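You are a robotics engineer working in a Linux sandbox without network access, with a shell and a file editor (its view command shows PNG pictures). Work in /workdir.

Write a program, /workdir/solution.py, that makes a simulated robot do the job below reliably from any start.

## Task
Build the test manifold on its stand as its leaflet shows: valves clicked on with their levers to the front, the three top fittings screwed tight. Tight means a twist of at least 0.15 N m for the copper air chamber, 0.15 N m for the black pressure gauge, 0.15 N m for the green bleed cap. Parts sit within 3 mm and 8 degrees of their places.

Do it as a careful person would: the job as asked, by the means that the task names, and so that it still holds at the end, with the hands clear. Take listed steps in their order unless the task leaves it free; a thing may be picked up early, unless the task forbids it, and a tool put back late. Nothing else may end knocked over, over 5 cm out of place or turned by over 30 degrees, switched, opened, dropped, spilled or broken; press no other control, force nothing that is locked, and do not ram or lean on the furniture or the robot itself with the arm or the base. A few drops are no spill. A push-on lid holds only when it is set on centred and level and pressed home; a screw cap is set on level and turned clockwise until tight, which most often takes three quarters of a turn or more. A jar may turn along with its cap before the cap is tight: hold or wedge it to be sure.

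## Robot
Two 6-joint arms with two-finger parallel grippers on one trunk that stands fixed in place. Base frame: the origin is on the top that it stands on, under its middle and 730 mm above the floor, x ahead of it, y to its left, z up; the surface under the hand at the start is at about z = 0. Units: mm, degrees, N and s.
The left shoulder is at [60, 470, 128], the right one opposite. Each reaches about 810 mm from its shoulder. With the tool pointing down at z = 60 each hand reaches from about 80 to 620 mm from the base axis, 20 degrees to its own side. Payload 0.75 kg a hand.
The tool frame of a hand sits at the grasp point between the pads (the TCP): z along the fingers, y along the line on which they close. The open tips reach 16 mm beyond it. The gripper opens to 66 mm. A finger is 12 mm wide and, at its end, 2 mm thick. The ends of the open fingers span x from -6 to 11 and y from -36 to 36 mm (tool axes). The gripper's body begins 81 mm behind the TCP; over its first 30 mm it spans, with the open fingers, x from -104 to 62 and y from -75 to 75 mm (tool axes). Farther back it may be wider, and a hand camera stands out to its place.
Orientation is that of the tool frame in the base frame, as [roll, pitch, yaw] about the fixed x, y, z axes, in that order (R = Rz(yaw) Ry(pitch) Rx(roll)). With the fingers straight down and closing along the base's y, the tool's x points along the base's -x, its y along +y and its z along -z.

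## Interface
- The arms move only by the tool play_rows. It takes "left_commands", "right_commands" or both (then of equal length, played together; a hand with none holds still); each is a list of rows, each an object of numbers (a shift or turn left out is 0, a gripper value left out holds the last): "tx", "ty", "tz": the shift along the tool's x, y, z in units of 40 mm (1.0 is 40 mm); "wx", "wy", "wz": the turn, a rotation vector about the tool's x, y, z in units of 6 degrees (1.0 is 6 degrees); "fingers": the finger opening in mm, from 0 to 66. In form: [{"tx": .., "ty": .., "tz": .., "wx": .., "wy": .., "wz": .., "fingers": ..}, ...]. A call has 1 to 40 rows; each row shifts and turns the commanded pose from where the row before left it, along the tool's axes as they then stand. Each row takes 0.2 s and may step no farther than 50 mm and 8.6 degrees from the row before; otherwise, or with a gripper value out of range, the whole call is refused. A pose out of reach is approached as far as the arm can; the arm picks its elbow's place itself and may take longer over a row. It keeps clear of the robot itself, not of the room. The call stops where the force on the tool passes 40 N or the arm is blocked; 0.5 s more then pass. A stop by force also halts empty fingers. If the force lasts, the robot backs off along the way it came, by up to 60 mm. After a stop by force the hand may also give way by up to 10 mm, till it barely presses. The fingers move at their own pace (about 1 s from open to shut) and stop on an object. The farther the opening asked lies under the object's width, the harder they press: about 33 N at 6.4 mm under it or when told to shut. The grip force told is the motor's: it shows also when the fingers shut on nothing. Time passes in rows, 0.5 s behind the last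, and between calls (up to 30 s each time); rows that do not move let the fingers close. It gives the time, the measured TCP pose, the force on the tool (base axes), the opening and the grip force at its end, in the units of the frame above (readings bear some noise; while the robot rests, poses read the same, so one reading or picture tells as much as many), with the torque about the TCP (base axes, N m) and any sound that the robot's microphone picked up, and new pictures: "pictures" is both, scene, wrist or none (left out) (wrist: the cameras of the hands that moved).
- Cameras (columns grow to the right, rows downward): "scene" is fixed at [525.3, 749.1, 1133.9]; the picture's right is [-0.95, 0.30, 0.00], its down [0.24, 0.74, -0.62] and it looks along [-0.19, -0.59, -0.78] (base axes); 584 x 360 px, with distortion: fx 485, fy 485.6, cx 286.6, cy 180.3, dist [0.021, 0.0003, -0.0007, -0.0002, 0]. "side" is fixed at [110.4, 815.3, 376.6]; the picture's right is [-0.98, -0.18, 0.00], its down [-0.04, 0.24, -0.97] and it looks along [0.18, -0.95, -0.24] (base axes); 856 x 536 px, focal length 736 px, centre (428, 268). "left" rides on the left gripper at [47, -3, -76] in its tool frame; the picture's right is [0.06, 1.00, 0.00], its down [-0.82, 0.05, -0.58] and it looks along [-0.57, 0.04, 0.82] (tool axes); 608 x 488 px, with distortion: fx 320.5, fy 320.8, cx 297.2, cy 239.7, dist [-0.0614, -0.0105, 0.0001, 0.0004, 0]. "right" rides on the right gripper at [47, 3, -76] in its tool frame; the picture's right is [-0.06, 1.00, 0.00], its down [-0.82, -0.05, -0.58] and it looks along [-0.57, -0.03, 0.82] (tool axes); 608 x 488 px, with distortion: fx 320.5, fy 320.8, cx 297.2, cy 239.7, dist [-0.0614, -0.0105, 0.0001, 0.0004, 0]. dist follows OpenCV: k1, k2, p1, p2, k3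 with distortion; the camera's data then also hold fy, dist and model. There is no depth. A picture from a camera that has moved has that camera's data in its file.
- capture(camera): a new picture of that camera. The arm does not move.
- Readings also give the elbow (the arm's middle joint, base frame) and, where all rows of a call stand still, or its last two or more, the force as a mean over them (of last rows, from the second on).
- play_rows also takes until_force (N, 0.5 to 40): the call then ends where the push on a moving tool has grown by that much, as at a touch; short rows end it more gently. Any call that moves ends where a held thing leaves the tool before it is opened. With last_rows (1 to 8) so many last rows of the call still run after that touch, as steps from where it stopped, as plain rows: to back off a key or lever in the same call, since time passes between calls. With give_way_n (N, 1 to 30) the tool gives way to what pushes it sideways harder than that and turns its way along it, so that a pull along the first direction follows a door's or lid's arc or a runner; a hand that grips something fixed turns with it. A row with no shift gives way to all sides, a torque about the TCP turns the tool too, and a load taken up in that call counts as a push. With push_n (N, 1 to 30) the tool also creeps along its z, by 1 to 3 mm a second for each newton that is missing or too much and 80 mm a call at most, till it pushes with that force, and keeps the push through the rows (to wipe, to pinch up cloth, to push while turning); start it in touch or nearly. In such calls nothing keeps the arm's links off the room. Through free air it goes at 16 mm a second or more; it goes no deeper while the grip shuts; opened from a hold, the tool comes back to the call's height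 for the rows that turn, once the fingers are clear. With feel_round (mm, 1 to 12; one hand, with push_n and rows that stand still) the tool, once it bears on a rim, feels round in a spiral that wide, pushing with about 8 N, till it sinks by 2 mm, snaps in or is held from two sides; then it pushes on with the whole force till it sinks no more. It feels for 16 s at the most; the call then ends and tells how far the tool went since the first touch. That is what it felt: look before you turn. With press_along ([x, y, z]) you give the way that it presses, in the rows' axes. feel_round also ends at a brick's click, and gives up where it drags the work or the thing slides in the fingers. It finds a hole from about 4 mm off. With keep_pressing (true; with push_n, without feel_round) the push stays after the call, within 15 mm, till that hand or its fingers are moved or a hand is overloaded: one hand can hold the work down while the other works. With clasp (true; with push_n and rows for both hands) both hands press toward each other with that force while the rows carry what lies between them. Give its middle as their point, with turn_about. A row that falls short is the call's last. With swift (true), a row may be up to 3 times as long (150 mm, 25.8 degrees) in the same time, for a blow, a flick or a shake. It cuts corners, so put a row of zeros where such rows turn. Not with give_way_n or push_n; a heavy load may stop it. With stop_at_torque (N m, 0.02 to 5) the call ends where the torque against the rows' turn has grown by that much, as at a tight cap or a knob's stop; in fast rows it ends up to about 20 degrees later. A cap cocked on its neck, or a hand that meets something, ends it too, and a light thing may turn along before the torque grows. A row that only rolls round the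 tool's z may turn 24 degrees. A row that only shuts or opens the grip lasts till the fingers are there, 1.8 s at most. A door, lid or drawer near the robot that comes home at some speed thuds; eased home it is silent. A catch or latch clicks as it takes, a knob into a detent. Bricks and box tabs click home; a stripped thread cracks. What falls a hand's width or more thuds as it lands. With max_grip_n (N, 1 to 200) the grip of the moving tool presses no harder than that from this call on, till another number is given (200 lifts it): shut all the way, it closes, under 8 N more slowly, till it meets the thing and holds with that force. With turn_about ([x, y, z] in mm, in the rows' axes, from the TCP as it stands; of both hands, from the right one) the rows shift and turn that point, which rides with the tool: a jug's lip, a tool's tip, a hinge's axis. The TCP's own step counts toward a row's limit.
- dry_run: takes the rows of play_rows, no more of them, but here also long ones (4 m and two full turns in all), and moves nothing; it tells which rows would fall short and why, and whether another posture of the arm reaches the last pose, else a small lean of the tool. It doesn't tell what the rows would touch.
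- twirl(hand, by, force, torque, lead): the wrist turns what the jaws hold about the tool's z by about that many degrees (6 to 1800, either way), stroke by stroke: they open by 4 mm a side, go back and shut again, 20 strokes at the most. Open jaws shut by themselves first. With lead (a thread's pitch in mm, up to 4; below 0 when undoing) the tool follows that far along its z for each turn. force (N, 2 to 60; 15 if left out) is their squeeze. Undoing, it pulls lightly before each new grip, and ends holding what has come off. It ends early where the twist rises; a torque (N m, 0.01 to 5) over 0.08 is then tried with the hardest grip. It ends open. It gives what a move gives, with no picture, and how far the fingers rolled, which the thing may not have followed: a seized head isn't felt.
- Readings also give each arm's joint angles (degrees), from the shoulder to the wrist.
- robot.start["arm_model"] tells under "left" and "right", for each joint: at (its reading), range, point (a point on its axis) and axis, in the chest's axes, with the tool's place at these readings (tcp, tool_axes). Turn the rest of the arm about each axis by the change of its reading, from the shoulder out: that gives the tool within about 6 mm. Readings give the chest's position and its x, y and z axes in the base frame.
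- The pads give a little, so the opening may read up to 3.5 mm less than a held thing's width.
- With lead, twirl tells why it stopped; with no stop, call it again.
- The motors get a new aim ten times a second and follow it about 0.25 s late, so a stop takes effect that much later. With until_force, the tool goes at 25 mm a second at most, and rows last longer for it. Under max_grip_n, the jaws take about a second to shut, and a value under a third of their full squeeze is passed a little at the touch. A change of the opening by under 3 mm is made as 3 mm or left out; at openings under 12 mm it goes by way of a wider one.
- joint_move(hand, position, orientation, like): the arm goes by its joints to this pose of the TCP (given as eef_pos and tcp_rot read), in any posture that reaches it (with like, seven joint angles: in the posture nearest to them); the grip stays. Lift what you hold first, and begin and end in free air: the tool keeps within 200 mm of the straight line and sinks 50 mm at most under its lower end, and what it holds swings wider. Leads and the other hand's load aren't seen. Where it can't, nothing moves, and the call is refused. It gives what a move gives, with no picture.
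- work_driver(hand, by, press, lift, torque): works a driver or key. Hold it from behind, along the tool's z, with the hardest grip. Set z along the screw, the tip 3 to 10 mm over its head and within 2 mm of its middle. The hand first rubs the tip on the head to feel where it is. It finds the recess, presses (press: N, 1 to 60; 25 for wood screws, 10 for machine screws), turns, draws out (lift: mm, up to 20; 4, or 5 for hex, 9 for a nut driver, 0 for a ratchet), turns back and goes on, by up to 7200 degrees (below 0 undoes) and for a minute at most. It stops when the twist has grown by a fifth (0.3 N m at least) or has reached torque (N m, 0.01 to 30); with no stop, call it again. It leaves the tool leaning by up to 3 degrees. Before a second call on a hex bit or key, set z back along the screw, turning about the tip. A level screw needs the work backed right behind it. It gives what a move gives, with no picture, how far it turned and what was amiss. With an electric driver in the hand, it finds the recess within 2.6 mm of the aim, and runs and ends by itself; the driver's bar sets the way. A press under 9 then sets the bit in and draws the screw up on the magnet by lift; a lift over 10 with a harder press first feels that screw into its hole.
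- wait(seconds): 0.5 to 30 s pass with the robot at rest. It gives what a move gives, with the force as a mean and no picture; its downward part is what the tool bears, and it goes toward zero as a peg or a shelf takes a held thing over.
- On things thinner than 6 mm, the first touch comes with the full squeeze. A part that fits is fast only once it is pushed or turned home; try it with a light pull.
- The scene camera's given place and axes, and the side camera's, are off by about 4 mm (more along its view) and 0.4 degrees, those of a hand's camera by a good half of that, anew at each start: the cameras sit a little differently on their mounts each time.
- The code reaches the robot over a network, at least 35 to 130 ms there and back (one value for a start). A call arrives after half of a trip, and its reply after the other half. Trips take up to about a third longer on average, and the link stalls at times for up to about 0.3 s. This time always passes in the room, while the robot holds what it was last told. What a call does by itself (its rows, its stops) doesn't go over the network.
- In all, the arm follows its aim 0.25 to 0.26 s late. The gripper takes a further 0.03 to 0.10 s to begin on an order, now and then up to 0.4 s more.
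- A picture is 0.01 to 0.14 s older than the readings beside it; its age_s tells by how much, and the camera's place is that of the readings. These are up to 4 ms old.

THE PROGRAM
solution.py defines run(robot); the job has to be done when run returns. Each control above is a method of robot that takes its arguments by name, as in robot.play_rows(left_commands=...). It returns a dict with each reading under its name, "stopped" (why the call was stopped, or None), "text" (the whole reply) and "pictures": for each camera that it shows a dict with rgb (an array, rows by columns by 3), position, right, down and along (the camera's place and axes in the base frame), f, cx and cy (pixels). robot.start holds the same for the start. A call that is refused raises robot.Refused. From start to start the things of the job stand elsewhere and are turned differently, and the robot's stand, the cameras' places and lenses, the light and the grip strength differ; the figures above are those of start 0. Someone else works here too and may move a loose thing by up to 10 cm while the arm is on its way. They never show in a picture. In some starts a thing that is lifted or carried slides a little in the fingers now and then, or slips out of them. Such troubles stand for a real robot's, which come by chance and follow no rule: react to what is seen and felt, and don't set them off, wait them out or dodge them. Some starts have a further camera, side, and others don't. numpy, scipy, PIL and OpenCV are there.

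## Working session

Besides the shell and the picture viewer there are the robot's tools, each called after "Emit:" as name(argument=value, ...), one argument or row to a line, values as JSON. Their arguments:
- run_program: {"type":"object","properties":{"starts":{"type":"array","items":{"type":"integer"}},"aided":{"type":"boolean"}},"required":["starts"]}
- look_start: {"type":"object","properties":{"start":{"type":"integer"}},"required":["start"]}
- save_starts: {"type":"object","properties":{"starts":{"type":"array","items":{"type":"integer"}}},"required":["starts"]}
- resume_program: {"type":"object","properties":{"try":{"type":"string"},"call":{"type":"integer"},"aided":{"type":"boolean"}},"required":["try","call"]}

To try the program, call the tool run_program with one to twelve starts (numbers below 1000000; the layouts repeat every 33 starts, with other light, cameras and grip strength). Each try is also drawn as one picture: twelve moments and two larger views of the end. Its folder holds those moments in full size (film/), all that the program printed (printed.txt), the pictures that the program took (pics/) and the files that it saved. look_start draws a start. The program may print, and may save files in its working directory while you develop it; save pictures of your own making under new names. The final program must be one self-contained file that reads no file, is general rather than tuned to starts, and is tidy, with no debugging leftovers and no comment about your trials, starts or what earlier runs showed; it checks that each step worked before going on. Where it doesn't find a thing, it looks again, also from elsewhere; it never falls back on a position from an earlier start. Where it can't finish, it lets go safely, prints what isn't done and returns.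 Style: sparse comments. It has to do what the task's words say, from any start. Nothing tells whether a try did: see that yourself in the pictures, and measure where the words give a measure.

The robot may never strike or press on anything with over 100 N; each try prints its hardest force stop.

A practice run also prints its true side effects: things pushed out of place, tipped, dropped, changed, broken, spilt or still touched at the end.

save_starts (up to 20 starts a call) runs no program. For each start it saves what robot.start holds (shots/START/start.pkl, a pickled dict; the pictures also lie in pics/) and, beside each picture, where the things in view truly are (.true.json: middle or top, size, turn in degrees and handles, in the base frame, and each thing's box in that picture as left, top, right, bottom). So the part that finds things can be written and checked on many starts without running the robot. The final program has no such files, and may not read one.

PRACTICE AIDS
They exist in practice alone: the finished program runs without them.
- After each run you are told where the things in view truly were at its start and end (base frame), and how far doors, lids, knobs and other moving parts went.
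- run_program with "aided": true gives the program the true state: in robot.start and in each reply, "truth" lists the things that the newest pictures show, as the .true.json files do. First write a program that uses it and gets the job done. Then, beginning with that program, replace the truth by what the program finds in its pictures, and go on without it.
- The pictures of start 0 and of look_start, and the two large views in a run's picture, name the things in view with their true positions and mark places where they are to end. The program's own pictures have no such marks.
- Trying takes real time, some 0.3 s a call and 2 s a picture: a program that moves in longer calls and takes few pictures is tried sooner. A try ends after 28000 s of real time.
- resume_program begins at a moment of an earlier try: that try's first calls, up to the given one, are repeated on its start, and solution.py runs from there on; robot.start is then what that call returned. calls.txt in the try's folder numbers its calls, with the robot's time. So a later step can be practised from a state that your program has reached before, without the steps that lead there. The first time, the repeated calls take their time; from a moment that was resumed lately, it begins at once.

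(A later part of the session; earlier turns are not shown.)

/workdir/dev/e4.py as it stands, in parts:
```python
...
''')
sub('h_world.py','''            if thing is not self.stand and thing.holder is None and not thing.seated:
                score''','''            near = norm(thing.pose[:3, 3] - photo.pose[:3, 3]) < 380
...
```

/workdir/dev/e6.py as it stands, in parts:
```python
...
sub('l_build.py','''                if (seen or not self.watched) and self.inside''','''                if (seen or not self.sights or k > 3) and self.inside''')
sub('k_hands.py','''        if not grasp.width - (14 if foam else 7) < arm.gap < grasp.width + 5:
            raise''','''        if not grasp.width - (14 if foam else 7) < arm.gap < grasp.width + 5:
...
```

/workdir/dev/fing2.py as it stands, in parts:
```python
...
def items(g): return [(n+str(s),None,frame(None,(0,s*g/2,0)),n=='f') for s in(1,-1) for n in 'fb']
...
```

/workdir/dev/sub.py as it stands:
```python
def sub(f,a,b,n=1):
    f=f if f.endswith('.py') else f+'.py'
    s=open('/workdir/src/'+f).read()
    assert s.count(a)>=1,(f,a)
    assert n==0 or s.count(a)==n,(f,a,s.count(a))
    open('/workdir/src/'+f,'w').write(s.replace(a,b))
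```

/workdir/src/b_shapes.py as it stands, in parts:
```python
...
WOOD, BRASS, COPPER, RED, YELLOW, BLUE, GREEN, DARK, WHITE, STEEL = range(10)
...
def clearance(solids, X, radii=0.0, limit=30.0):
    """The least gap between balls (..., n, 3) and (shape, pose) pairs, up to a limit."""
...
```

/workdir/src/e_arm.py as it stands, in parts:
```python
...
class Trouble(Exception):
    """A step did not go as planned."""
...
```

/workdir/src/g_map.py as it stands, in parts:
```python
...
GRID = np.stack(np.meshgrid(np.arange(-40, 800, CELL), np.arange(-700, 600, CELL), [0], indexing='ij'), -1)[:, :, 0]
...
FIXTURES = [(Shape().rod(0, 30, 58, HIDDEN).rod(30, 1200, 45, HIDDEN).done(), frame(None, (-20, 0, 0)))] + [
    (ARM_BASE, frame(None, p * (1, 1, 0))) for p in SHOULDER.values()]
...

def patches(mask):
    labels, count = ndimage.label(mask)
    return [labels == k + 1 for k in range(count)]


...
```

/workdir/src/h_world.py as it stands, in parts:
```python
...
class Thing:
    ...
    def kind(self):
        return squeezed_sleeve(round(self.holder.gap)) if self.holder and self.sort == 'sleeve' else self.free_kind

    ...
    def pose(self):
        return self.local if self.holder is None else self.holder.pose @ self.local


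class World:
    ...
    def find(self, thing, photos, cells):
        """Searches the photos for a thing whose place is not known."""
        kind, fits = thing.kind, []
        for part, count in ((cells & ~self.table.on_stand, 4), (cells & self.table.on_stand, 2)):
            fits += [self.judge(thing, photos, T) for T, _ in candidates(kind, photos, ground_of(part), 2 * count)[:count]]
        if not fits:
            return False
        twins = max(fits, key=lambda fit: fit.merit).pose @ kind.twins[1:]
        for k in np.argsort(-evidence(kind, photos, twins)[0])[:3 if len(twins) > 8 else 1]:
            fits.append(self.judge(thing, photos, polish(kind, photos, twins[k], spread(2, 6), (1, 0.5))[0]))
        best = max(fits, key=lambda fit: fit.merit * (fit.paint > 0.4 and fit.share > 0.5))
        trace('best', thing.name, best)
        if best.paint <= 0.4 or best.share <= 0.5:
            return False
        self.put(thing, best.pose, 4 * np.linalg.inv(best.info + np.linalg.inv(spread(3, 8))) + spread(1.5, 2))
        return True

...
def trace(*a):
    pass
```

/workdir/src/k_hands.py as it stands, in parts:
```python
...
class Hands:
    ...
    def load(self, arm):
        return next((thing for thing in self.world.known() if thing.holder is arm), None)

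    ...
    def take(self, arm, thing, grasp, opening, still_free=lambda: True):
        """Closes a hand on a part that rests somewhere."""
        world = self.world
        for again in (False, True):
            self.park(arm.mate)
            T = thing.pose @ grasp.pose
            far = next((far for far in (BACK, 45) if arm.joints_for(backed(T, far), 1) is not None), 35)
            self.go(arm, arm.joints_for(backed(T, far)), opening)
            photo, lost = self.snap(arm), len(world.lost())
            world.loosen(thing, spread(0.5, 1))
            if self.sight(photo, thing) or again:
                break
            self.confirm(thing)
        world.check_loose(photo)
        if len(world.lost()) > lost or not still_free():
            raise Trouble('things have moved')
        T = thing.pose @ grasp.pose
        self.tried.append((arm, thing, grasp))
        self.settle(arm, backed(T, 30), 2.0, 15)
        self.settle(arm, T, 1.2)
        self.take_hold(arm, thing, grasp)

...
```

```bash
cd /workdir; sed -n 1,149p src/j_plan.py; sed -n 95,161p src/e_arm.py
```

```text
# ---------------------------------------------------------------- planning grasps

PAD = vec(2.0, 0, 8)
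BACK, LIFT, SPARE, HOVER = 55.0, 45.0, 6.0, 14.0
THREAD, LEAD = 4.0, 1.35
CAMERA = vec(47, 0, -76)
ALONG_TUBE = frame(ry(90), (0, 0, 2))
# stretches to take a part by: their axis, their half width, and places along it with a cost each
VALVE_GRIPS = [(np.eye(4), 13.3, [(25, 0), (-25, 0)]), (np.eye(4), 15.9, [(-2, 0)]),
               (frame(None, 6.4 * EX), 22.3, [(0, 0.8)]), (frame(None, 7.7 * EX), 21.0, [(21, 0.9)])]
GRIPS = {
    'red': VALVE_GRIPS, 'yellow': VALVE_GRIPS, 'blue': VALVE_GRIPS,
    'pipe': [(np.eye(4), 7.6, [(33, 0), (-33, 0), (10, 0.1), (-10, 0.1)])],
    'sleeve': [(np.eye(4), 16.8, [(15, 0), (-15, 0)])],
    'header': [(ALONG_TUBE, 12.8, [(0, 0), (40, 1), (-40, 1)]), (np.eye(4), 13.1, [(-23, 0.2)])],
    'chamber': [(np.eye(4), 13.1, [(16, 0), (-6, 0.1)])],
    'gauge': [(np.eye(4), 24.7, [(9.5, 0)]), (np.eye(4), 11.2, [(-12, 0.4)])],
    'cap': [(np.eye(4), 15.1, [(10, 0), (7, 0.1)]), (np.eye(4), 11.1, [(-8, 0.2)])],
}
END_ON = {'pipe': 2.5, 'sleeve': 1.0, 'chamber': 1.0}
MEETING_PLACES = [(215, 0, 215), (215, 90, 200), (215, -90, 200), (300, 130, 230), (180, 0, 300), (300, 60, 380)]


class Grasp:
    """A pose of the tool in a part's frame."""

    def __init__(self, pose, width, cost=0.0, key=None, axis=EZ, flat=False):
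        self.pose, self.width, self.cost, self.key, self.axis, self.flat = pose, width, cost, key, axis, flat
        self.opening = min(66.0, width + 2 * SPARE)


def backed(T, far):
    return shifted(T, -far * T[:3, 2])


def list_grasps(thing):
    found, shape = [], thing.free_kind.shape
    for axis, radius, places in GRIPS[thing.sort]:
        hand = np.vstack([hand_points(2 * radius + 2.5), hand_points(2 * radius + 2 * SPARE)])
        radii = np.r_[BEAD_RADII * (BEADS[:, 2] < -45), BEAD_RADII + 2.5]
        for (place, cost), lean, depth in itertools.product(places, range(-165, 181, 15), (0, 3.5)):
            key, flat = (radius, place, lean, depth), axis[0, 3] > 0
            poses = [axis @ frame(R, place * EZ - R @ (PAD + depth * EZ))
                     for R in (rz(turn) @ ry(lean) @ DOWN for turn in ((90, 270) if flat else turns(24)))]
            end_on = abs(wrap(angle(apply(poses[0], CAMERA), axis[:3, 2]), 180))
            cost += depth * (0.1 if radius < 10 else 0.3) + END_ON.get(thing.sort, 0) * max(0, 1 - end_on / 28)
            X = np.array([apply(T, hand) for T in poses[:1 if thing.round else 24]])
            gaps = clearance([(shape, np.eye(4))], X, radii, 2.0)
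            found += [Grasp(T, 2 * radius, cost, key if thing.round else key + (k,), axis[:3, 2], flat)
                      for k, T in enumerate(poses) if gaps[0 if thing.round else k] > 0]
    return found


def strain_of(q):
    """A cost for postures near the joints' limits."""
    return max(0.0, 1 - slack(q) / 20) ** 2 + 0.15 * (q[3] / 90) ** 2 + 0.05 * (q[5] / 150) ** 4


class Planner:
    """Chooses the grasps by which a part gets from where it is to a goal, with handovers if need be."""

    def __init__(self, world, goal, tried=(), more=()):
        thing = goal.thing
        self.world, self.thing, self.goal, self.tried = world, thing, goal, tried
        thing.free_kind.grasps = self.grasps = getattr(thing.free_kind, 'grasps', None) or list_grasps(thing)
        self.rooms = {arm: Room(world, arm, [thing], beside=[]) for arm in world.arms.values()}
        self.reached, self.seats, self.onwards, self.finals, self.more = {}, {}, {}, {}, more

    def price(self, arm, grasp):
        """A grasp's own cost, raised where one like it has been tried."""
        return grasp.cost + sum(0.7 * max(0, 1 - sum(apart(grasp.pose, old.pose)) / 70)
                                for who, thing, old in self.tried if who is arm and thing is self.thing)

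    def ways(self, arm, grasp):
        if grasp.key is None or (arm, grasp.key) not in self.reached:
            self.reached[arm, grasp.key] = self.goal.ways(arm, grasp)
        return self.reached[arm, grasp.key]

    def floor(self, arm, grasp):
        """A lower bound on what seat gives."""
        return min([cost for cost, _ in self.ways(arm, grasp)], default=np.inf)

    def seat(self, arm, grasp):
        """The cost of setting the part in with this grasp, and the goal's variant for that."""
        if grasp.key is None or (arm, grasp.key) not in self.seats:
            self.seats[arm, grasp.key] = self.goal.best_way(self.rooms[arm], grasp, self.ways(arm, grasp))
        return self.seats[arm, grasp.key]

    def final_grasps(self, arm):
        """The grasps that may do for setting the part in, by a lower bound on their cost."""
        if arm not in self.finals:
            costs = [(self.price(arm, grasp) + self.floor(arm, grasp), grasp) for grasp in self.grasps]
            self.finals[arm] = sorted((pair for pair in costs if pair[0] < 8), key=lambda pair: pair[0])
        return self.finals[arm]

    def best_final(self, arm):
        best = (10.0, None)
        for floor, grasp in self.final_grasps(arm):
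            if floor < best[0] and self.price(arm, grasp) + self.seat(arm, grasp)[0] < best[0]:
                best = (self.price(arm, grasp) + self.seat(arm, grasp)[0], grasp)
        return best

    def elbow_room(self, hold, grasp):
        """The gap between a hand that holds the part and one that comes to take it."""
        points = hand_points(grasp.opening)
        gap = 30.0
        for width, far, away in ((hold.width, 0, 0), (hold.opening, 0, 0), (hold.width, 25, 0), (hold.opening, 0, 25)):
            X = apply(backed(grasp.pose, far), hand_points(grasp.width) if width > hold.width else points)
            gap = min(gap, clearance(hand_solids(backed(hold.pose, away), width), X, 1.6 * BEAD_RADII, 12.0))
            if gap < 3:
                break
        return gap

    def meeting(self, giver, hold, grasp):
        """The cost of the best pose in the air for a handover, and that pose of the part."""
        taker, a, b = giver.mate, hold.pose[:3, 2], grasp.pose[:3, 2]
        level = rotv(swing(a - b, EY if giver.side == 'right' else -EY))
        ways = [rz(yaw) @ rx(tip) @ ry(roll) @ level for yaw in (0, 25, -25) for tip in (0, 30, -30) for roll in turns(12)]
        ways = [R for R in ways if max(R[2] @ a, R[2] @ b) < 0.2]
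        for k, place in enumerate(MEETING_PLACES):
            options = []
            for R in ways:
                T = frame(R, place - R @ grasp.pose[:3, 3])
                first = giver.joints_for(T @ hold.pose, 8)
                second = None if first is None else taker.joints_for(T @ grasp.pose, 8)
                if second is not None:
                    options.append((0.1 * k + strain_of(first) + strain_of(second), T, first, second))
            for cost, T, first, second in sorted(options, key=lambda option: option[0])[:6]:
                lines = [arm.line(backed(T @ g.pose, BACK), T @ g.pose, 4) for arm, g in ((giver, hold), (taker, grasp))]
                if None in lines:
                    continue
                points = apply(T, self.thing.kind.skin)
                if min(self.rooms[giver].gaps(lines[0][::2], 66).min(), self.rooms[taker].gaps(lines[1][::2], 66).min(),
                       clearance(self.rooms[giver].solids, points), points[:, 2].min() - 40) > 20:
                    return cost, T
        return np.inf, None

    def onward(self, arm, hold, passes):
        """The cheapest way on from a hold: its cost, and the other hand's grasp and the meeting if it is needed."""
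        best = (self.seat(arm, hold)[0], None, None)
        if passes == 0 or best[0] < 1:
            return best
        options = self.final_grasps(arm.mate)
        if passes > 1:
            floor, upright = 1 + self.best_final(arm)[0], hold.pose[:3, 2]
            options = options + [(floor + g.cost + 0.3 * abs(g.pose[2, 2]) + 0.1 * (1 + g.pose[:3, 2] @ upright), g)
                                 for g in self.grasps[::2] if abs(g.pose[2, 2]) < 0.6 and g.pose[:3, 2] @ upright < 0.1]
            options.sort(key=lambda pair: pair[0])
                excess = max(excess, np.abs(aim - last).max() / n / 12)
                if excess <= 1:
                    break
                n = max(n + 1, int(n * excess))
            rows += [dict(zip(ROW_KEYS, map(float, v))) for v in values]
            last = aim
        return rows

    def send(self, aims, step=45, fingers=None, picture=False, **options):
        """Plays the aims; sets .stopped if the robot did not go through with them."""
        rows = self.rows_to(aims, step)
        if fingers is not None:
            rows[0]['fingers'] = float(np.clip(fingers, 0, 66))
        for k in range(0, len(rows), 40):
            shown = 'wrist' if picture and k + 40 >= len(rows) else 'none'
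            reply = self.robot.play_rows(**{self.side + '_commands': rows[k:k + 40]}, pictures=shown, **options)
            self.take(reply)
            if self.stopped:
                return reply
        self.aim = aims[-1]
        return reply

    def take(self, reply):
        self.read(reply)
        self.mate.read(reply)
        self.stopped = reply['stopped'] or 'out of reach' in reply['text']
        self.sounds += ''.join(line for line in reply['text'].splitlines() if 'heard' in line)
        trace('reply', self.side, reply)
        if self.stopped:
            self.aim, self.lag, self.doubt = self.q + sag(self.side, self.q), np.zeros(6), 2.0

    def aims_for(self, path):
        """Aims that make up for the arm's weight and friction along a path."""
        aims, last = [], self.q
        for q in path:
            self.lag = self.lag + (self.friction(q) * np.sign(q - last) - self.lag) * np.minimum(1, np.abs(q - last) / 0.12)
            aims.append(q + sag(self.side, q) + self.lag)
            last = q
        return aims

    def play(self, path, **options):
        """Takes the joints through the path and then eases the aim, so that they don't creep on."""
        way, aims = path[-1] - self.q, self.aims_for(path)
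        telling = np.sign(self.lag) * (np.abs(way) > 0.2) * (np.abs(way).max() < 8)
        self.send(aims + [aims[-1]] * 2 + [aims[-1] - self.lag], **options)
        self.lag = np.zeros(6)
        if not self.stopped:
            self.wear = np.clip(self.wear + 0.12 * telling * np.clip(path[-1] - self.q, -0.4, 0.4), 0.5, 1.6)
            trace('rest', self.side, way, path[-1] - self.q)
            self.doubt += 0.12 + (norm(way) / 16) ** 2
            self.doubt /= 1 + self.doubt
            self.aim = self.aim + self.doubt * (self.q - path[-1])

    def fingers(self, opening, **options):
        return self.send([self.aim] * 2, fingers=opening, **options)

    def wait_for_fingers(self):
        for _ in range(6):
            before = self.gap
            self.send([self.aim] * 4)
            if abs(self.gap - before) < 0.7:
                break

    def ease(self):
        """Takes all push off the tool."""
        self.send([self.q + sag(self.side, self.q)] * 3, step=8)
        self.lag, self.doubt = np.zeros(6), self.doubt + 0.2
```

```bash
cd /workdir; ls shots | head -50 | tr '\n' ' '; python - <<'E'
import json,glob,numpy as np
f=sorted(glob.glob('shots/*/pics/*scene*.true.json'))
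print(len(f))
d=json.load(open(f[0]))
print(str(d)[:600])
E
```

```text
0 1 10 11 12 13 14 15 16 17 18 19 2 20 21 22 23 24 25 26 27 28 29 3 30 31 32 33 34 35 36 37 38 39 4 5 6 7 8 9 40
{'time_s': 0.0, 'things': [{'name': 'copper pipe', 'centre': [498.0, 239.0, 62.0], 'size': [16.0, 16.0, 100.0], 'yaw': -81.0, 'tilt': 0, 'foot_top_z': [12.0, 112.0], 'box': [231, 283, 241, 305]}, {'name': 'copper pipe', 'centre': [443.0, 230.0, 62.0], 'size': [16.0, 16.0, 100.0], 'yaw': -81.0, 'tilt': 0, 'foot_top_z': [12.0, 112.0], 'box': [253, 274, 261, 295]}, {'name': 'copper pipe', 'centre': [388.0, 221.0, 62.0], 'size': [16.0, 16.0, 100.0], 'yaw': -81.0, 'tilt': 0, 'foot_top_z': [12.0, 112.0], 'box': [274, 264, 282, 286]}, {'name': 'foam pipe sleeve', 'centre': [174.0, 25.0, 27.0], 'size'
```

```bash
cd /workdir; python - <<'E'
import json,glob,numpy as np,collections
rows=collections.defaultdict(list)
for s in range(40):
    seen={}
    for f in glob.glob(f'shots/{s}/pics/*.true.json'):
        for t in json.load(open(f))['things']:
            seen[(t['name'],tuple(t['centre']))]=1
    for n,c in seen:
        c=np.array(c)
        rows[n].append((np.hypot(c[0]+20,c[1]),min(np.hypot(c[0]-60,abs(c[1])-470),999),c[0],c[1],s))
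for n,r in rows.items():
    r=np.array(r)
    print(n,len(r),'trunk',np.sort(r[:,0])[:3].round(),'base',np.sort(r[:,1])[:3].round(),'x',r[:,2].min(),r[:,2].max(),'y',r[:,3].min(),r[:,3].max())
E
```

```text
copper pipe 120 trunk [306. 341. 353.] base [306. 306. 329.] x 234.0 520.0 y 93.0 239.0
foam pipe sleeve 80 trunk [120. 120. 147.] base [219. 219. 241.] x 48.0 577.0 y -192.0 298.0
brass header 40 trunk [190. 255. 255.] base [205. 229. 229.] x 149.0 504.0 y -568.0 -63.0
red shut-off valve 40 trunk [247. 285. 285.] base [382. 390. 390.] x 217.0 449.0 y 11.0 170.0
yellow shut-off valve 40 trunk [142. 152. 171.] base [315. 334. 345.] x 115.0 337.0 y -18.0 189.0
blue shut-off valve 40 trunk [382. 418. 430.] base [422. 457. 461.] x 332.0 535.0 y 27.0 155.0
copper air chamber 40 trunk [275. 295. 299.] base [179. 207. 217.] x 133.0 561.0 y -540.0 -98.0
black pressure gauge 40 trunk [227. 270. 270.] base [172. 176. 201.] x 131.0 536.0 y -510.0 -24.0
green bleed cap 40 trunk [222. 226. 258.] base [130. 136. 140.] x 164.0 534.0 y -558.0 -57.0
pipe peg board 38 trunk [297. 316. 335.] base [360. 371. 383.] x 246.0 405.0 y 53.0 197.0
fittings peg board 21 trunk [466. 470. 471.] base [260. 260. 262.] x 291.0 378.0 y -460.0 -312.0
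blue touch-up pot 36 trunk [426. 460. 465.] base [263. 263. 263.] x 305.0 355.0 y 275.0 375.0
owners label 37 trunk [524. 524. 553.] base [370. 370. 370.] x 420.0 470.0 y 285.0 385.0
label feeder 3 trunk [574. 604. 604.] base [395. 395. 409.] x 446.0 446.0 y 335.0 385.0
green touch-up pot 2 trunk [567. 567.] base [245. 245.] x 305.0 305.0 y 465.0 465.0
red key box 18 trunk [392. 392. 392.] base [221. 221. 221.] x 260.0 260.0 y 275.0 375.0
leaflet 5 trunk [587. 659. 687.] base [621. 649. 674.] x 566.0 664.0 y -185.0 25.0
```

```bash
cd /workdir; cp -r src src_bak8; cat dev/sub.py; cd dev; python - <<'E'
from sub import sub
sub('h_world.py', """        kind, fits = thing.kind, []
        for part, count""", """        kind, fits, dark = thing.kind, [], DARK in thing.kind.keys
        cells = cells & ~(dark & self.table.by_robot)
        for part, count""")
sub('h_world.py', """        best = max(fits, key=lambda fit: fit.merit * (fit.paint > 0.4 and fit.share > 0.5))
        trace('best', thing.name, best)
        if best.paint <= 0.4 or best.share <= 0.5:
            return False
""", """        trace('best', thing.name, max(fits, key=lambda fit: fit.merit))
        fits = [fit for fit in fits if fit.paint > 0.4 and fit.share > 0.5 and not (dark and by_robot(fit.pose[:3, 3]))]
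        if not fits:
            return False
        best = max(fits, key=lambda fit: fit.merit)
""")
sub('h_world.py', "~(dark & self.table.by_robot)", "~(dark & by_robot(GRID))")
sub('g_map.py', """def patches(mask):""", """def by_robot(X):
    \"\"\"Where the robot's own dark body could pass for a dark part.\"\"\"
    return (X[..., 0] < 0) | (clearance(FIXTURES, X[..., None, :], limit=36.0) < 35)


def patches(mask):""")
sub('k_hands.py', """        world = self.world
        for again in (False, True):""", """        world = self.world
        self.tried.append((arm, thing, grasp))
        for again in (False, True):""")
sub('k_hands.py', """            raise Trouble('things have moved')
        T = thing.pose @ grasp.pose
        self.tried.append((arm, thing, grasp))
""", """            self.tried.pop()
            raise Trouble('things have moved')
        T = thing.pose @ grasp.pose
""")
E
cd ..; cat src/a_geom.py src/b_shapes.py src/c_paint.py
```

```text
def sub(f,a,b,n=1):
    f=f if f.endswith('.py') else f+'.py'
    s=open('/workdir/src/'+f).read()
    assert s.count(a)>=1,(f,a)
    assert n==0 or s.count(a)==n,(f,a,s.count(a))
    open('/workdir/src/'+f,'w').write(s.replace(a,b))
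import collections
import contextlib
import functools
import itertools
import math

import cv2
import numpy as np
from scipy import ndimage
from scipy.spatial import ConvexHull
from scipy.spatial.transform import Rotation

EX, EY, EZ = np.eye(3)
EYE6 = np.eye(6)
DOWN = np.diag([-1.0, 1.0, -1.0])


def vec(*a):
    return np.array(a, float)


def norm(v):
    return float(np.linalg.norm(v))


def unit(v):
    v = np.asarray(v, float)
    return v / np.maximum(np.linalg.norm(v, axis=-1, keepdims=True), 1e-9)


def rotv(w):
    """Rotation matrix of a rotation vector in degrees."""
    return cv2.Rodrigues(np.radians(np.asarray(w, float)))[0]


def logr(R):
    return Rotation.from_matrix(R).as_rotvec(degrees=True)


def rx(a):
    c, s = math.cos(math.radians(a)), math.sin(math.radians(a))
    return np.array([[1, 0, 0], [0, c, -s], [0, s, c]])


def ry(a):
    c, s = math.cos(math.radians(a)), math.sin(math.radians(a))
    return np.array([[c, 0, s], [0, 1, 0], [-s, 0, c]])


def rz(a):
    c, s = math.cos(math.radians(a)), math.sin(math.radians(a))
    return np.array([[c, -s, 0], [s, c, 0], [0, 0, 1]])


def frame(R=None, p=(0, 0, 0)):
    T = np.eye(4)
    if R is not None:
        T[:3, :3] = R
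    T[:3, 3] = p
    return T


def inv(T):
    return frame(T[:3, :3].T, -T[:3, :3].T @ T[:3, 3])


def apply(T, X):
    return np.asarray(X, float) @ T[:3, :3].T + T[:3, 3]


def shifted(T, d):
    return frame(T[:3, :3], T[:3, 3] + d)


def turned(T, w, about):
    """T turned by the rotation vector w (base axes) about a point."""
    R = rotv(w)
    return frame(R, about - R @ about) @ T


def angle(a, b):
    return math.degrees(math.atan2(norm(np.cross(a, b)), float(np.dot(a, b))))


def swing(a, b):
    """The least rotation vector that takes direction a to b."""
    c = np.cross(a, b)
    if norm(c) < 1e-9:
        c = np.cross(a, EX if abs(unit(a)[0]) < 0.9 else EY)
    return unit(c) * angle(a, b)


def wrap(a, period=360.0):
    return (a + period / 2) % period - period / 2


def apart(A, B):
    return norm(A[:3, 3] - B[:3, 3]), norm(logr(A[:3, :3].T @ B[:3, :3]))


def between(A, B, s):
    R = A[:3, :3] @ rotv(s * logr(A[:3, :3].T @ B[:3, :3]))
    return frame(R, A[:3, 3] + s * (B[:3, 3] - A[:3, 3]))


# ---------------------------------------------------------------- kinematics

SHOULDER = {'left': vec(60, 470, 128), 'right': vec(60, -470, 128)}
SENSE = {'left': vec(-1, 1, 1, -1, 1, -1), 'right': np.ones(6)}
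UPPER, FOREARM, HAND = vec(59.5, 0, 300), 300.0, 199.8
Q_LOW, Q_HIGH = vec(-175, -104, 16, -175, -105, -175), vec(175, 70, 178, 175, 126, 175)


def chain(side, q):
    """The tool's frame, and each joint's axis and a point on it."""
    R1 = rz(q[0])
    R2 = R1 @ ry(q[1])
    R3 = R2 @ ry(q[2])
    R4 = R3 @ rz(q[3])
    R5 = R4 @ ry(q[4])
    base = SHOULDER[side]
    elbow = base + R2 @ UPPER
    wrist = elbow + FOREARM * R3[:, 2]
    axes = np.array([EZ, R1[:, 1], R1[:, 1], R3[:, 2], R4[:, 1], R5[:, 2]])
    points = np.array([base, base, elbow, wrist, wrist, wrist])
    return frame(R5 @ rz(q[5]), wrist + HAND * R5[:, 2]), axes, points


def forward(side, q):
    return chain(side, q)[0]


def jacobian(side, q):
    """Shift (mm) and turn (rad) of the tool per radian of each joint."""
    T, axes, points = chain(side, q)
    return np.vstack([np.cross(axes, T[:3, 3] - points).T, axes.T])


def inverse(side, T, near=None):
    """Joint angles for a pose, or None. Without near, the wrist is bent downward."""
    R = T[:3, :3]
    w = T[:3, 3] - HAND * R[:, 2] - SHOULDER[side]
    r, upper = math.hypot(w[0], w[1]), math.hypot(UPPER[0], UPPER[2])
    c = (r * r + w[2] ** 2 - upper ** 2 - FOREARM ** 2) / (2 * upper * FOREARM)
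    if abs(c) > 1:
        return None
    bend, offset = math.acos(c), math.atan2(UPPER[0], UPPER[2])
    lean = math.atan2(r, w[2]) - math.atan2(FOREARM * math.sin(bend), upper + FOREARM * c)
    q = [math.degrees(a) for a in (math.atan2(w[1], w[0]), lean - offset, bend + offset)]
    M = (rz(q[0]) @ ry(q[1] + q[2])).T @ R
    wrist = np.degrees([math.atan2(M[1, 2], M[0, 2]), math.acos(min(1.0, max(-1.0, M[2, 2]))),
                        math.atan2(M[2, 1], -M[2, 0])])
    if near is not None:
        flipped = vec(wrap(wrist[0] + 180), -wrist[1], wrap(wrist[2] + 180))
        if np.abs(wrap(flipped - near[3:])).sum() < np.abs(wrap(wrist - near[3:])).sum():
            wrist = flipped
    return np.concatenate([q, wrist])


def slack(q):
    """Degrees left to the nearest joint limit."""
    return -1.0 if q is None else float(min((q - Q_LOW).min(), (Q_HIGH - q).min()))

# ---------------------------------------------------------------- shapes

WOOD, BRASS, COPPER, RED, YELLOW, BLUE, GREEN, DARK, WHITE, STEEL = range(10)
HOLE, OPEN, HIDDEN = 10, 11, 12


def corners(x, y, z):
    return np.array(list(itertools.product(x, y, z)), float)


def skin(points, step):
    """Points spread over the faces of a convex hull."""
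    found = []
    for a, b, c in points[ConvexHull(points).simplices]:
        n = int(1.5 * max(norm(b - a), norm(c - a), norm(c - b)) / step) + 1
        i, j = np.triu_indices(n + 1)
        found.append(a + np.outer(i / n, b - a) + np.outer(1 - j / n, c - a))
    X = np.vstack([points] + found)
    return X[np.unique(np.floor(X / step), axis=0, return_index=True)[1]]


class Shape:
    """A union of cone frustums and convex blocks, which can be ray-cast and outlined."""

    def __init__(self):
        self.rounds, self.blocks = [], []

    def lathe(self, profile, paint, at=(0, 0, 0), axis=EZ):
        group = len(self.rounds)
        for k, ((z0, r0), (z1, r1)) in enumerate(zip(profile, profile[1:])):
            self.rounds.append((np.add(at, z0 * axis), axis, z1 - z0, r0, r1, paint, group,
                                k == 0, k == len(profile) - 2))
        return self

    def rod(self, z0, z1, r, paint, at=(0, 0, 0), axis=EZ):
        return self.lathe([(z0, r), (z1, r)], paint, at, axis)

    def disc(self, z, r, paint, at=(0, 0, 0), axis=EZ):
        return self.rod(z - 0.03, z + 0.03, r, paint, at, axis)

    def block(self, points, paint):
        self.blocks.append((np.asarray(points, float), paint))
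        return self

    def done(self):
        cols = [np.array(c) for c in zip(*self.rounds)] if self.rounds else [np.zeros(0)] * 7
        self.at, self.axis, self.h, self.r0, self.r1, self.paint, self.group = cols[:7]
        self.planes, self.pieces, rims = [], [], []
        for at, axis, h, r0, r1, paint, _, first, last in self.rounds:
            u = unit(np.cross(axis, EX if abs(axis[0]) < 0.9 else EY))
            ends = []
            for z, r, sharp in ((0, r0, first and h > 0.1), (h, r1, last)):
                a = np.linspace(0, 2 * np.pi, 16 if r < 6.9 else 28 if r < 19 else 48, endpoint=False)
                out = np.outer(np.cos(a), u) + np.outer(np.sin(a), np.cross(axis, u))
                ends.append(at + z * axis + r * out[::2])
                if h > 0.1 or sharp:
                    rims.append((at + z * axis + r * out, np.cross(axis, out) * r * a[1]))
            self.pieces.append(np.concatenate(ends))
        for points, paint in self.blocks:
            hull = ConvexHull(points)
            eq = hull.equations
            self.planes.append((eq[np.unique(eq.round(3), axis=0, return_index=True)[1]], paint))
            self.pieces.append(points)
            edges = {tuple(sorted(np.delete(tri, k))) for i, tri in enumerate(hull.simplices)
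                     for k, j in enumerate(hull.neighbors[i]) if eq[i, :3] @ eq[j, :3] < 0.9999}
            for i, j in sorted(edges):
                n = min(40, max(2, int(norm(points[j] - points[i]) / 3 + 0.37)))
                step = (points[j] - points[i]) / n
                rims.append((points[i] + np.outer(np.arange(n) + 0.5, step), np.tile(step, (n, 1))))
        self.rim_points = np.concatenate([r[0] for r in rims])
        self.rim_steps = np.concatenate([r[1] for r in rims])
        self.cloud = np.concatenate(self.pieces)
        self.middle = (self.cloud.min(0) + self.cloud.max(0)) / 2
        self.radius = np.linalg.norm(self.cloud - self.middle, axis=1).max() + 1
        counts = np.where(self.h > 1, np.maximum(1, (self.h / 3 + 0.37).astype(int)), 0)
        self.flank = np.repeat(np.arange(len(counts)), counts)
        self.flank_count = counts[self.flank]
        self.flank_at = np.concatenate([(np.arange(n) + 0.5) / n for n in counts if n] or [[]])
        return self

    def distance(self, X):
        """How far each point lies outside; never too high."""
        best = np.full(len(X), np.inf)
        if self.rounds:
            z = X @ self.axis.T - (self.at * self.axis).sum(1)
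            far = (X * X).sum(1)[:, None] - 2 * X @ self.at.T + (self.at * self.at).sum(1)
            out = np.sqrt(np.maximum(far - z * z, 0)) - np.maximum(self.r0, self.r1)
            over = np.maximum(-z, z - self.h)
            best = np.where((out > 0) & (over > 0), np.hypot(out, over), np.maximum(out, over)).min(1)
        for planes, _ in self.planes:
            best = np.minimum(best, (X @ planes[:, :3].T + planes[:, 3]).max(1))
        return best

    def outline(self, eye):
        """Points on all edges and on the round flanks' silhouettes, with their spacing vectors."""
        if not len(self.flank):
            return self.rim_points, self.rim_steps
        d = eye - self.at
        along = (d * self.axis).sum(1)
        across = d - along[:, None] * self.axis
        u = unit(across)
        far = np.maximum(np.linalg.norm(across, axis=1), 1e-6)
        c = np.clip((self.r0 + (self.r1 - self.r0) * along / self.h) / far, -1, 1)[:, None]
        points, steps, k = [self.rim_points], [self.rim_steps], self.flank
        for sign in (-1, 1):
            out = c * u + sign * np.sqrt(1 - c * c) * np.cross(self.axis, u)
            run = self.h[:, None] * self.axis + (self.r1 - self.r0)[:, None] * out
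            points.append((self.at + self.r0[:, None] * out)[k] + self.flank_at[:, None] * run[k])
            steps.append(run[k] / self.flank_count[:, None])
        return np.concatenate(points), np.concatenate(steps)

    def cast(self, eye, rays):
        """Range, paint and face number of what each unit ray meets first."""
        n = len(rays)
        best, paint, face = np.full(n, np.inf), np.full(n, OPEN), np.full(n, -1)
        with np.errstate(divide='ignore', invalid='ignore'):
            if self.rounds:
                d = eye - self.at
                oz, dz, k = (d * self.axis).sum(1), rays @ self.axis.T, (self.r1 - self.r0) / self.h
                r = self.r0 + k * oz
                a = 1 - dz * dz
                b = rays @ d.T - oz * dz
                c = (d * d).sum(1) - oz * oz
                A, B = a - (k * dz) ** 2, b - r * k * dz
                side = (-B - np.sqrt(B * B - A * (c - r * r))) / A
                z = oz + side * dz
                side = np.where((z >= 0) & (z <= self.h) & (side > 0), side, np.inf)
                end = (np.where(oz < 0, 0, self.h) - oz) / dz
                inside = a * end * end + 2 * b * end + c <= np.where(oz < 0, self.r0, self.r1) ** 2
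                end = np.where(inside & (end > 0) & ((oz < 0) | (oz > self.h)), end, np.inf)
                both = np.hstack([side, end])
                first = both.argmin(1)
                best = both[np.arange(n), first]
                met = np.isfinite(best)
                paint[met] = np.tile(self.paint, 2)[first[met]]
                face[met] = np.r_[self.group, self.group + 50][first[met]]
            for k, (planes, colour) in enumerate(self.planes):
                rate = rays @ planes[:, :3].T
                t = -(planes[:, :3] @ eye + planes[:, 3]) / rate
                enter = np.where(rate < 0, t, -np.inf)
                t0 = enter.max(1)
                met = (t0 > 0) & (t0 <= np.where(rate > 0, t, np.inf).min(1)) & (t0 < best)
                best[met], paint[met], face[met] = t0[met], colour, 100 + 30 * k + enter.argmax(1)[met]
        return best, paint, face



def solid(blocks):
    shape = Shape()
    for points in blocks:
        shape.block(points, HIDDEN)
    return shape.done()


def clearance(solids, X, radii=0.0, limit=30.0):
    """The least gap between balls (..., n, 3) and (shape, pose) pairs, up to a limit."""
    flat = X.reshape(-1, 3)
    radii = np.broadcast_to(radii, X.shape[:-1]).ravel()
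    gaps = np.full(len(flat), limit)
    low, high, squares = flat.min(0), flat.max(0), (flat * flat).sum(1)
    for shape, T in solids:
        middle = apply(T, shape.middle)
        if norm(middle - np.clip(middle, low, high)) < shape.radius + limit + 45:
            i = np.flatnonzero(squares - 2 * flat @ middle + middle @ middle < (shape.radius + limit + radii) ** 2)
            if len(i):
                gaps[i] = np.minimum(gaps[i], shape.distance((flat[i] - T[:3, 3]) @ T[:3, :3]) - radii[i])
    return gaps.reshape(X.shape[:-1]).min(-1)
# ---------------------------------------------------------------- paints

WOOD_TONE = vec(0.19, -0.32, 4.5)
TONE_LOW, TONE_STEP, TONE_CELLS = vec(-1.2, -1.7, -2.5), vec(0.025, 0.03, 0.25), (104, 96, 16)
# paint, share, mean and spread of (log r/g, log b/g, log g) against the bare top, and the r-b correlation
TONES = [
    (WOOD, 7.0, 0.0, -0.01, -0.05, 0.035, 0.045, 0.35, -0.4),
    (WOOD, 0.7, 0.05, -0.07, -0.7, 0.04, 0.07, 0.4, -0.4),
    (BRASS, 1.0, 0.06, -0.48, 0.0, 0.04, 0.09, 0.35, -0.4),
    (BRASS, 0.35, 0.15, -0.65, -0.6, 0.07, 0.2, 0.35, -0.6),
    (BRASS, 0.15, -0.01, -0.29, 0.6, 0.055, 0.1, 0.35, -0.7),
    (COPPER, 0.55, 0.34, -0.25, -0.3, 0.05, 0.07, 0.35, -0.5),
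    (COPPER, 0.35, 0.46, -0.46, -0.7, 0.055, 0.12, 0.35, -0.5),
    (COPPER, 0.1, 0.18, -0.08, 0.3, 0.12, 0.08, 0.36, -0.8),
    (RED, 1.0, 0.92, 0.13, -0.75, 0.15, 0.08, 0.4, -0.5),
    (YELLOW, 1.0, 0.0, -0.95, 0.4, 0.035, 0.22, 0.35, -0.4),
    (BLUE, 1.0, -0.7, 0.78, -0.25, 0.12, 0.07, 0.4, -0.65),
    (GREEN, 1.0, -0.76, -0.17, -0.05, 0.11, 0.07, 0.4, 0.5),
    (DARK, 1.6, -0.17, 0.29, -0.75, 0.035, 0.045, 0.35, -0.2),
    (DARK, 0.4, -0.11, 0.21, -1.2, 0.055, 0.07, 0.4, -0.4),
    (WHITE, 1.5, -0.16, 0.24, 0.6, 0.04, 0.045, 0.3, -0.2),
    (STEEL, 1.5, -0.255, 0.335, -0.4, 0.033, 0.04, 0.3, -0.2),
]


def tone(rgb):
    g = np.log(rgb + 4)
    return np.stack([g[..., 0] - g[..., 1], g[..., 2] - g[..., 1], g[..., 1]], -1)


def tone_cell(t):
    i = np.clip((t - TONE_LOW) / TONE_STEP, 0, np.subtract(TONE_CELLS, 1)).astype(np.int32)
    return (i[..., 0] * TONE_CELLS[1] + i[..., 1]) * TONE_CELLS[2] + i[..., 2]


def wood_tone(rgb, known=None):
    """The tone of the bare top in a picture. Once a camera's hue is known, only the brightness is sought."""
    t = tone(rgb[::6, ::6]).reshape(-1, 3)
    first = mode = WOOD_TONE if known is None else known
    for width in (0.1, 0.07, 0.05, 0.04) if known is None else (0.03, 0.03):
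        w = np.exp(-0.5 * (((t - mode) / [width, 1.3 * width, 0.6]) ** 2).sum(1))
        mode = (w @ t + 30 * first) / (w.sum() + 30)
        if known is not None:
            mode[:2] = known[:2]
    return mode


def paint_odds():
    t = TONE_LOW + (np.indices(TONE_CELLS).reshape(3, -1).T + 0.5) * TONE_STEP
    odds = np.zeros((len(t), HIDDEN + 1), np.float32)
    for paint, share, *row in TONES:
        d, rho = (t - row[:3]) / row[3:6], row[6]
        m = (d[:, 0] ** 2 - 2 * rho * d[:, 0] * d[:, 1] + d[:, 1] ** 2) / (1 - rho * rho) + d[:, 2] ** 2
        odds[:, paint] += share * (1 + m / 8) ** -5.5 / (np.prod(row[3:6]) * math.sqrt(1 - rho * rho))
    return odds / (odds.sum(1, keepdims=True) + 0.02)


def paint_evidence():
    """For each tone cell: how well it goes with a paint, then how badly with the air beside that paint."""
    shares = np.bincount([row[0] for row in TONES], [row[1] for row in TONES], HIDDEN + 1)
    inside = np.clip(np.log((ODDS + 1e-4) * shares.sum() / np.maximum(shares, 1e-3)) / 2, -1, 1) * (shares > 0)
    return np.pad(np.hstack([inside, -ODDS]), ((0, 1), (0, 0))).astype(np.float32)


ODDS = paint_odds()
EVIDENCE, BLANK = paint_evidence(), len(ODDS)
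```

```bash
cd /workdir; sed -n 1,94p src/e_arm.py; cat src/g_fit.py
```

```text
# ---------------------------------------------------------------- arms

FRICTION = vec(0.25, 0.17, 0.19, 0.06, 0.1, 0.27)
BINDING = vec(0, 0.085, 0.085, 0.05, 0.08, 0)
STIFFNESS = vec(1.25, 4.5, 4.5, 0.88, 1.15, 0.42)
DROOP = vec(0, 0.161, 0.133, 1.0, 0.25, 3.3)
ROW_KEYS = 'tx', 'ty', 'tz', 'wx', 'wy', 'wz'


class Trouble(Exception):
    """A step did not go as planned."""


class Cramped(Trouble):
    """No grasp does what is needed."""


def weight(side, q):
    """The torque with which each joint carries the arm."""
    T, axes, points = chain(side, q)
    links = ((0.8, (points[1] + points[2]) / 2, 2), (0.7, (points[2] + points[3]) / 2, 4),
             (0.8, apply(T, (-10, 0, -110)), 6))
    torque = np.zeros(6)
    for mass, middle, joints in links:
        torque[:joints] += (np.cross(middle - points, 0.00981 * mass * EZ) * axes).sum(1)[:joints]
    return torque


def sag(side, q):
    return weight(side, q) * DROOP


class Arm:
    """One arm: its readings, its estimated errors and the aim that its motors have."""

    def __init__(self, robot, side):
        self.robot, self.side = robot, side
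        self.offsets, self.base = np.zeros(6), np.zeros(3)
        self.mount, self.wobble = np.eye(4), np.zeros(6)
        self.read(robot.start)
        self.lag, self.wear, self.doubt, self.mate = np.zeros(6), np.ones(6), 9.0, None
        self.stopped, self.sounds = None, ''
        self.aim = self.q + sag(side, self.q)

    def read(self, reply):
        side = self.side
        R = Rotation.from_euler('xyz', reply[side + '_tcp_rot'], degrees=True).as_matrix()
        told = np.delete(reply[side + '_joint angles'], 2) * SENSE[side]
        q = inverse(side, frame(R, reply[side + '_eef_pos']), told)
        self.q = told if q is None or np.abs(q - told).max() > 1 else q
        self.gap, self.grip = reply[side + '_finger_gap'], reply[side + '_finger_force']
        self.force = np.array(reply.get(side + '_mean force', reply[side + '_ft_force']), float)
        self.torque = np.array(reply[side + '_ft_torque'], float)

    def pose_at(self, q):
        T = shifted(forward(self.side, q + self.offsets), self.base)
        return frame(rotv(self.wobble[3:]) @ T[:3, :3], T[:3, 3] + self.wobble[:3])

    @property
    def pose(self):
        return self.pose_at(self.q)

    def joints_for(self, T, spare=0):
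        """The readings at which the tool truly has this pose, or None."""
        T = frame(rotv(-self.wobble[3:]) @ T[:3, :3], T[:3, 3] - self.wobble[:3] - self.base)
        q = inverse(self.side, T)
        return None if q is None or slack(q - self.offsets) < spare else q - self.offsets

    def line(self, A, B, spare=0):
        """Joint angles along the straight way between two poses, or None."""
        far, turn = apart(A, B)
        path = [self.joints_for(between(A, B, s), spare) for s in np.linspace(0, 1, 2 + int(far / 14 + turn / 8))]
        return None if any(q is None for q in path) or np.abs(np.diff(path, axis=0)).max() > 40 else path

    def friction(self, q):
        """How far each joint trails its aim."""
        return self.wear * (FRICTION + BINDING * np.abs(weight(self.side, q)))

    def strain(self, q, force, point, torque=(0, 0, 0)):
        """How far the aim has to lie from q for the hand to press on a point with this force and torque."""
        _, axes, points = chain(self.side, q + self.offsets)
        moment = np.cross(point - self.base - points, force) / 1000 + torque
        return (moment * axes).sum(1) / STIFFNESS

    def rows_to(self, aims, step):
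        rows, last = [], self.aim
        for aim in aims:
            n = 1
            while True:
                poses = [forward(self.side, last + (aim - last) * s) for s in np.linspace(0, 1, n + 1)]
                steps = [inv(a) @ b for a, b in zip(poses, poses[1:])]
                values = [np.r_[D[:3, 3] / 40, logr(D[:3, :3]) / 6] for D in steps]
                excess = max(max(norm(v[:3]) * 40 / step, norm(v[3:]) * 6 / 8.3) for v in values)

# ---------------------------------------------------------------- fitting shapes to pictures

RNG = np.random.default_rng(1)


def moved(T, twist):
    """T shifted, and turned about its own origin, by one twist or by each of many."""
    twist = np.asarray(twist, float)
    out = np.tile(T, twist.shape[:-1] + (1, 1))
    out[..., :3, :3] = Rotation.from_rotvec(twist[..., 3:], degrees=True).as_matrix() @ T[:3, :3]
    out[..., :3, 3] += twist[..., :3]
    return out


def twist_from(A, B):
    return np.r_[B[:3, 3] - A[:3, 3], logr(B[:3, :3] @ A[:3, :3].T)]


def spread(*sigmas):
    return np.diag(np.repeat(np.square(sigmas, dtype=float), 6 // len(sigmas)))


def draws(cov, n):
    return RNG.standard_normal((n, 6)) @ np.linalg.cholesky(cov + 1e-6 * np.eye(6)).T


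def evidence(kind, photos, poses):
    return sum(np.array(kind.evidence(photo, poses)) for photo in photos)


def polish(kind, photos, T, cov, scales=(1, 0.7, 0.5, 0.35, 0.25)):
    """Moves a pose at random towards the best match of paints."""
    for scale in scales:
        twists = np.vstack([np.zeros(6), draws(cov * scale ** 2, 90)])
        best = np.argsort(-evidence(kind, photos, moved(T, twists))[0])
        options = moved(T, [twists[best[0]], twists[best[:4]].mean(0), twists[best[:12]].mean(0)])
        scores = evidence(kind, photos, options)[0]
        T = options[scores.argmax()]
    return T, scores.max()


class Fit:
    """A shape's pose fitted to the edges in pictures, and how sharply and how well they fix it."""

    def __init__(self, shape, photos, start, mean, cov, reaches, others=()):
        prior, T = np.linalg.inv(cov + 1e-4 * np.eye(6)), start
        for reach in reaches:
            self.info, self.pull, self.agreed, self.points = np.zeros((6, 6)), np.zeros(6), 0.0, 0.0
            for photo in photos:
                self.add(photo, [(shape, T)] + photo.screens + list(others), reach)
            step = np.linalg.solve(self.info + prior, self.pull + prior @ twist_from(T, mean))
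            T, self.pull = moved(T, step), self.pull - self.info @ step
        self.pose, self.share = T, self.agreed / max(self.points, 1.0)
        error = twist_from(mean, T)
        self.surprise = math.sqrt(error @ prior @ error)

    def worth(self):
        return self.agreed * self.share / (1 + self.surprise / 40)

    def add(self, photo, scene, reach):
        T = scene[0][1]
        c = photo.match(photo.contour(scene, 0), reach)
        if len(c['X']) < 3:
            return
        X = apply(T, c['X'])
        G = photo.gradient(X, c['normal'])[0]
        J = np.hstack([G, np.radians(np.cross(X - T[:3, 3], G))])
        grain = np.maximum(0.8, 0.35 * np.linalg.norm(G, axis=1))
        scale = np.maximum(grain, reach / 2.5)
        w = c['weight'] * c['trust'] * np.where(c['plain'], 0.3, 1) / (1 + (c['offset'] / scale) ** 2) ** 2 / scale ** 2
        self.info += J.T @ (J * w[:, None])
        self.pull += J.T @ (w * c['offset'])
        counted = c['weight'] * np.where(c['plain'], 0.4 * (c['paint'] == HOLE).any(0), 1)
        self.agreed += counted @ ((np.abs(c['offset']) < 1.6 * grain) & (c['trust'] > 0.3))
        self.points += counted.sum()


def seeds(kind, photos, places, count):
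    """The places at which the kind's own paints show best."""
    total, seen = np.zeros((2, len(places)))
    around = sphere_points(12) * np.ptp(kind.shape.cloud, axis=0).min() * 0.42
    for photo in photos:
        cells = photo.cells_at(apply(inv(photo.pose), places[:, None] + around))
        total += np.maximum(EVIDENCE[cells[..., None], kind.keys].max(2), 0).mean(1)
        seen += (cells != BLANK).mean(1)
    score = total / (seen + 1)
    best = np.argsort(-score)[:40 * count]
    best = best[score[best] > 0.1]
    boxes = np.floor(places[best, :2] / 50).astype(int) @ (1000, 1)
    rank = np.array([(boxes[:k] == box).sum() for k, box in enumerate(boxes)])
    return places[best[np.argsort(rank, kind='stable')[:count]]] if len(best) else places[:0]


def candidates(kind, photos, ground, count=6):
    """Poses in which a kind may rest on or just over the given ground points, the best first."""
    scored = []
    for height in np.unique(kind.rests[:, 2, 3]):
        ways = kind.rests[kind.rests[:, 2, 3] == height]
        places = seeds(kind, photos, ground + height * EZ, min(400, 6000 // len(ways)))
        poses = np.repeat(ways, len(places), 0)
        poses[:, :3, 3] = np.tile(places, (len(ways), 1))
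        scored += list(zip(evidence(kind, photos, poses)[0], poses)) if len(poses) else []
    chosen = []
    for score, T in sorted(scored, key=lambda pair: -pair[0])[:1500]:
        beside = [U for U in chosen if norm(U[:2, 3] - T[:2, 3]) < 22]
        if score > 0 and len(chosen) < count and len(beside) < 3 and all(apart(T, U)[1] > 60 for U in beside):
            chosen.append(T)
    cov = spread(3.5, 3.5, 3.5, *[min(12, 400 / kind.shape.radius)] * 3)
    return sorted((polish(kind, photos, T, cov) for T in chosen), key=lambda pair: -pair[1])


def find_board(photos, region, height, pegs, cups):
    """The pose of a peg board, from its pegs' light tops and the pipes in its cups."""
    x, y = np.arange(region[0] - 150, region[1] + 150, 2.0), np.arange(region[2] - 150, region[3] + 150, 2.0)
    flat = np.stack(np.meshgrid(x, y, [0]), -1)[:, :, 0]
    tops, copper, seen = np.zeros((3,) + flat.shape[:2])
    for photo in photos:
        P, Q = (apply(inv(photo.pose), flat + z * EZ) for z in (height, 70))
        cells = photo.cells_at(P)
        grey = np.log(photo.colours(photo.to_pixels(P))[..., 1] + 4)
        near = (cells != BLANK) * (P[..., 2] < 450) * (EVIDENCE[cells, WOOD] > -0.7)
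        light = cv2.GaussianBlur(grey, (0, 0), 1.2) - cv2.medianBlur((grey * 40).astype(np.uint8), 15) / 40
        tops, seen = tops + near * np.clip(light / 0.3, -1, 1), seen + near
        copper += np.maximum(EVIDENCE[photo.cells_at(Q), COPPER], 0)
    maps = [cv2.GaussianBlur(m, (0, 0), 1.2) for m in (tops / (seen + 0.7), copper / (copper.max() + 1))]
    best = (0, None)
    for yaw in np.arange(-40, 41):
        total = sum(np.roll(m, -np.rint((rz(yaw)[:2, :2] @ spot)[::-1] / 2).astype(int), (0, 1))
                    for m, spots in zip(maps, (pegs, cups)) for spot in spots)[75:-75, 75:-75]
        j, i = np.unravel_index(total.argmax(), total.shape)
        if total[j, i] > best[0]:
            best = total[j, i], frame(rz(yaw), flat[j + 75, i + 75])
    trace('board', best[0], None)
    return best[1] if best[0] > 1.2 else None
```

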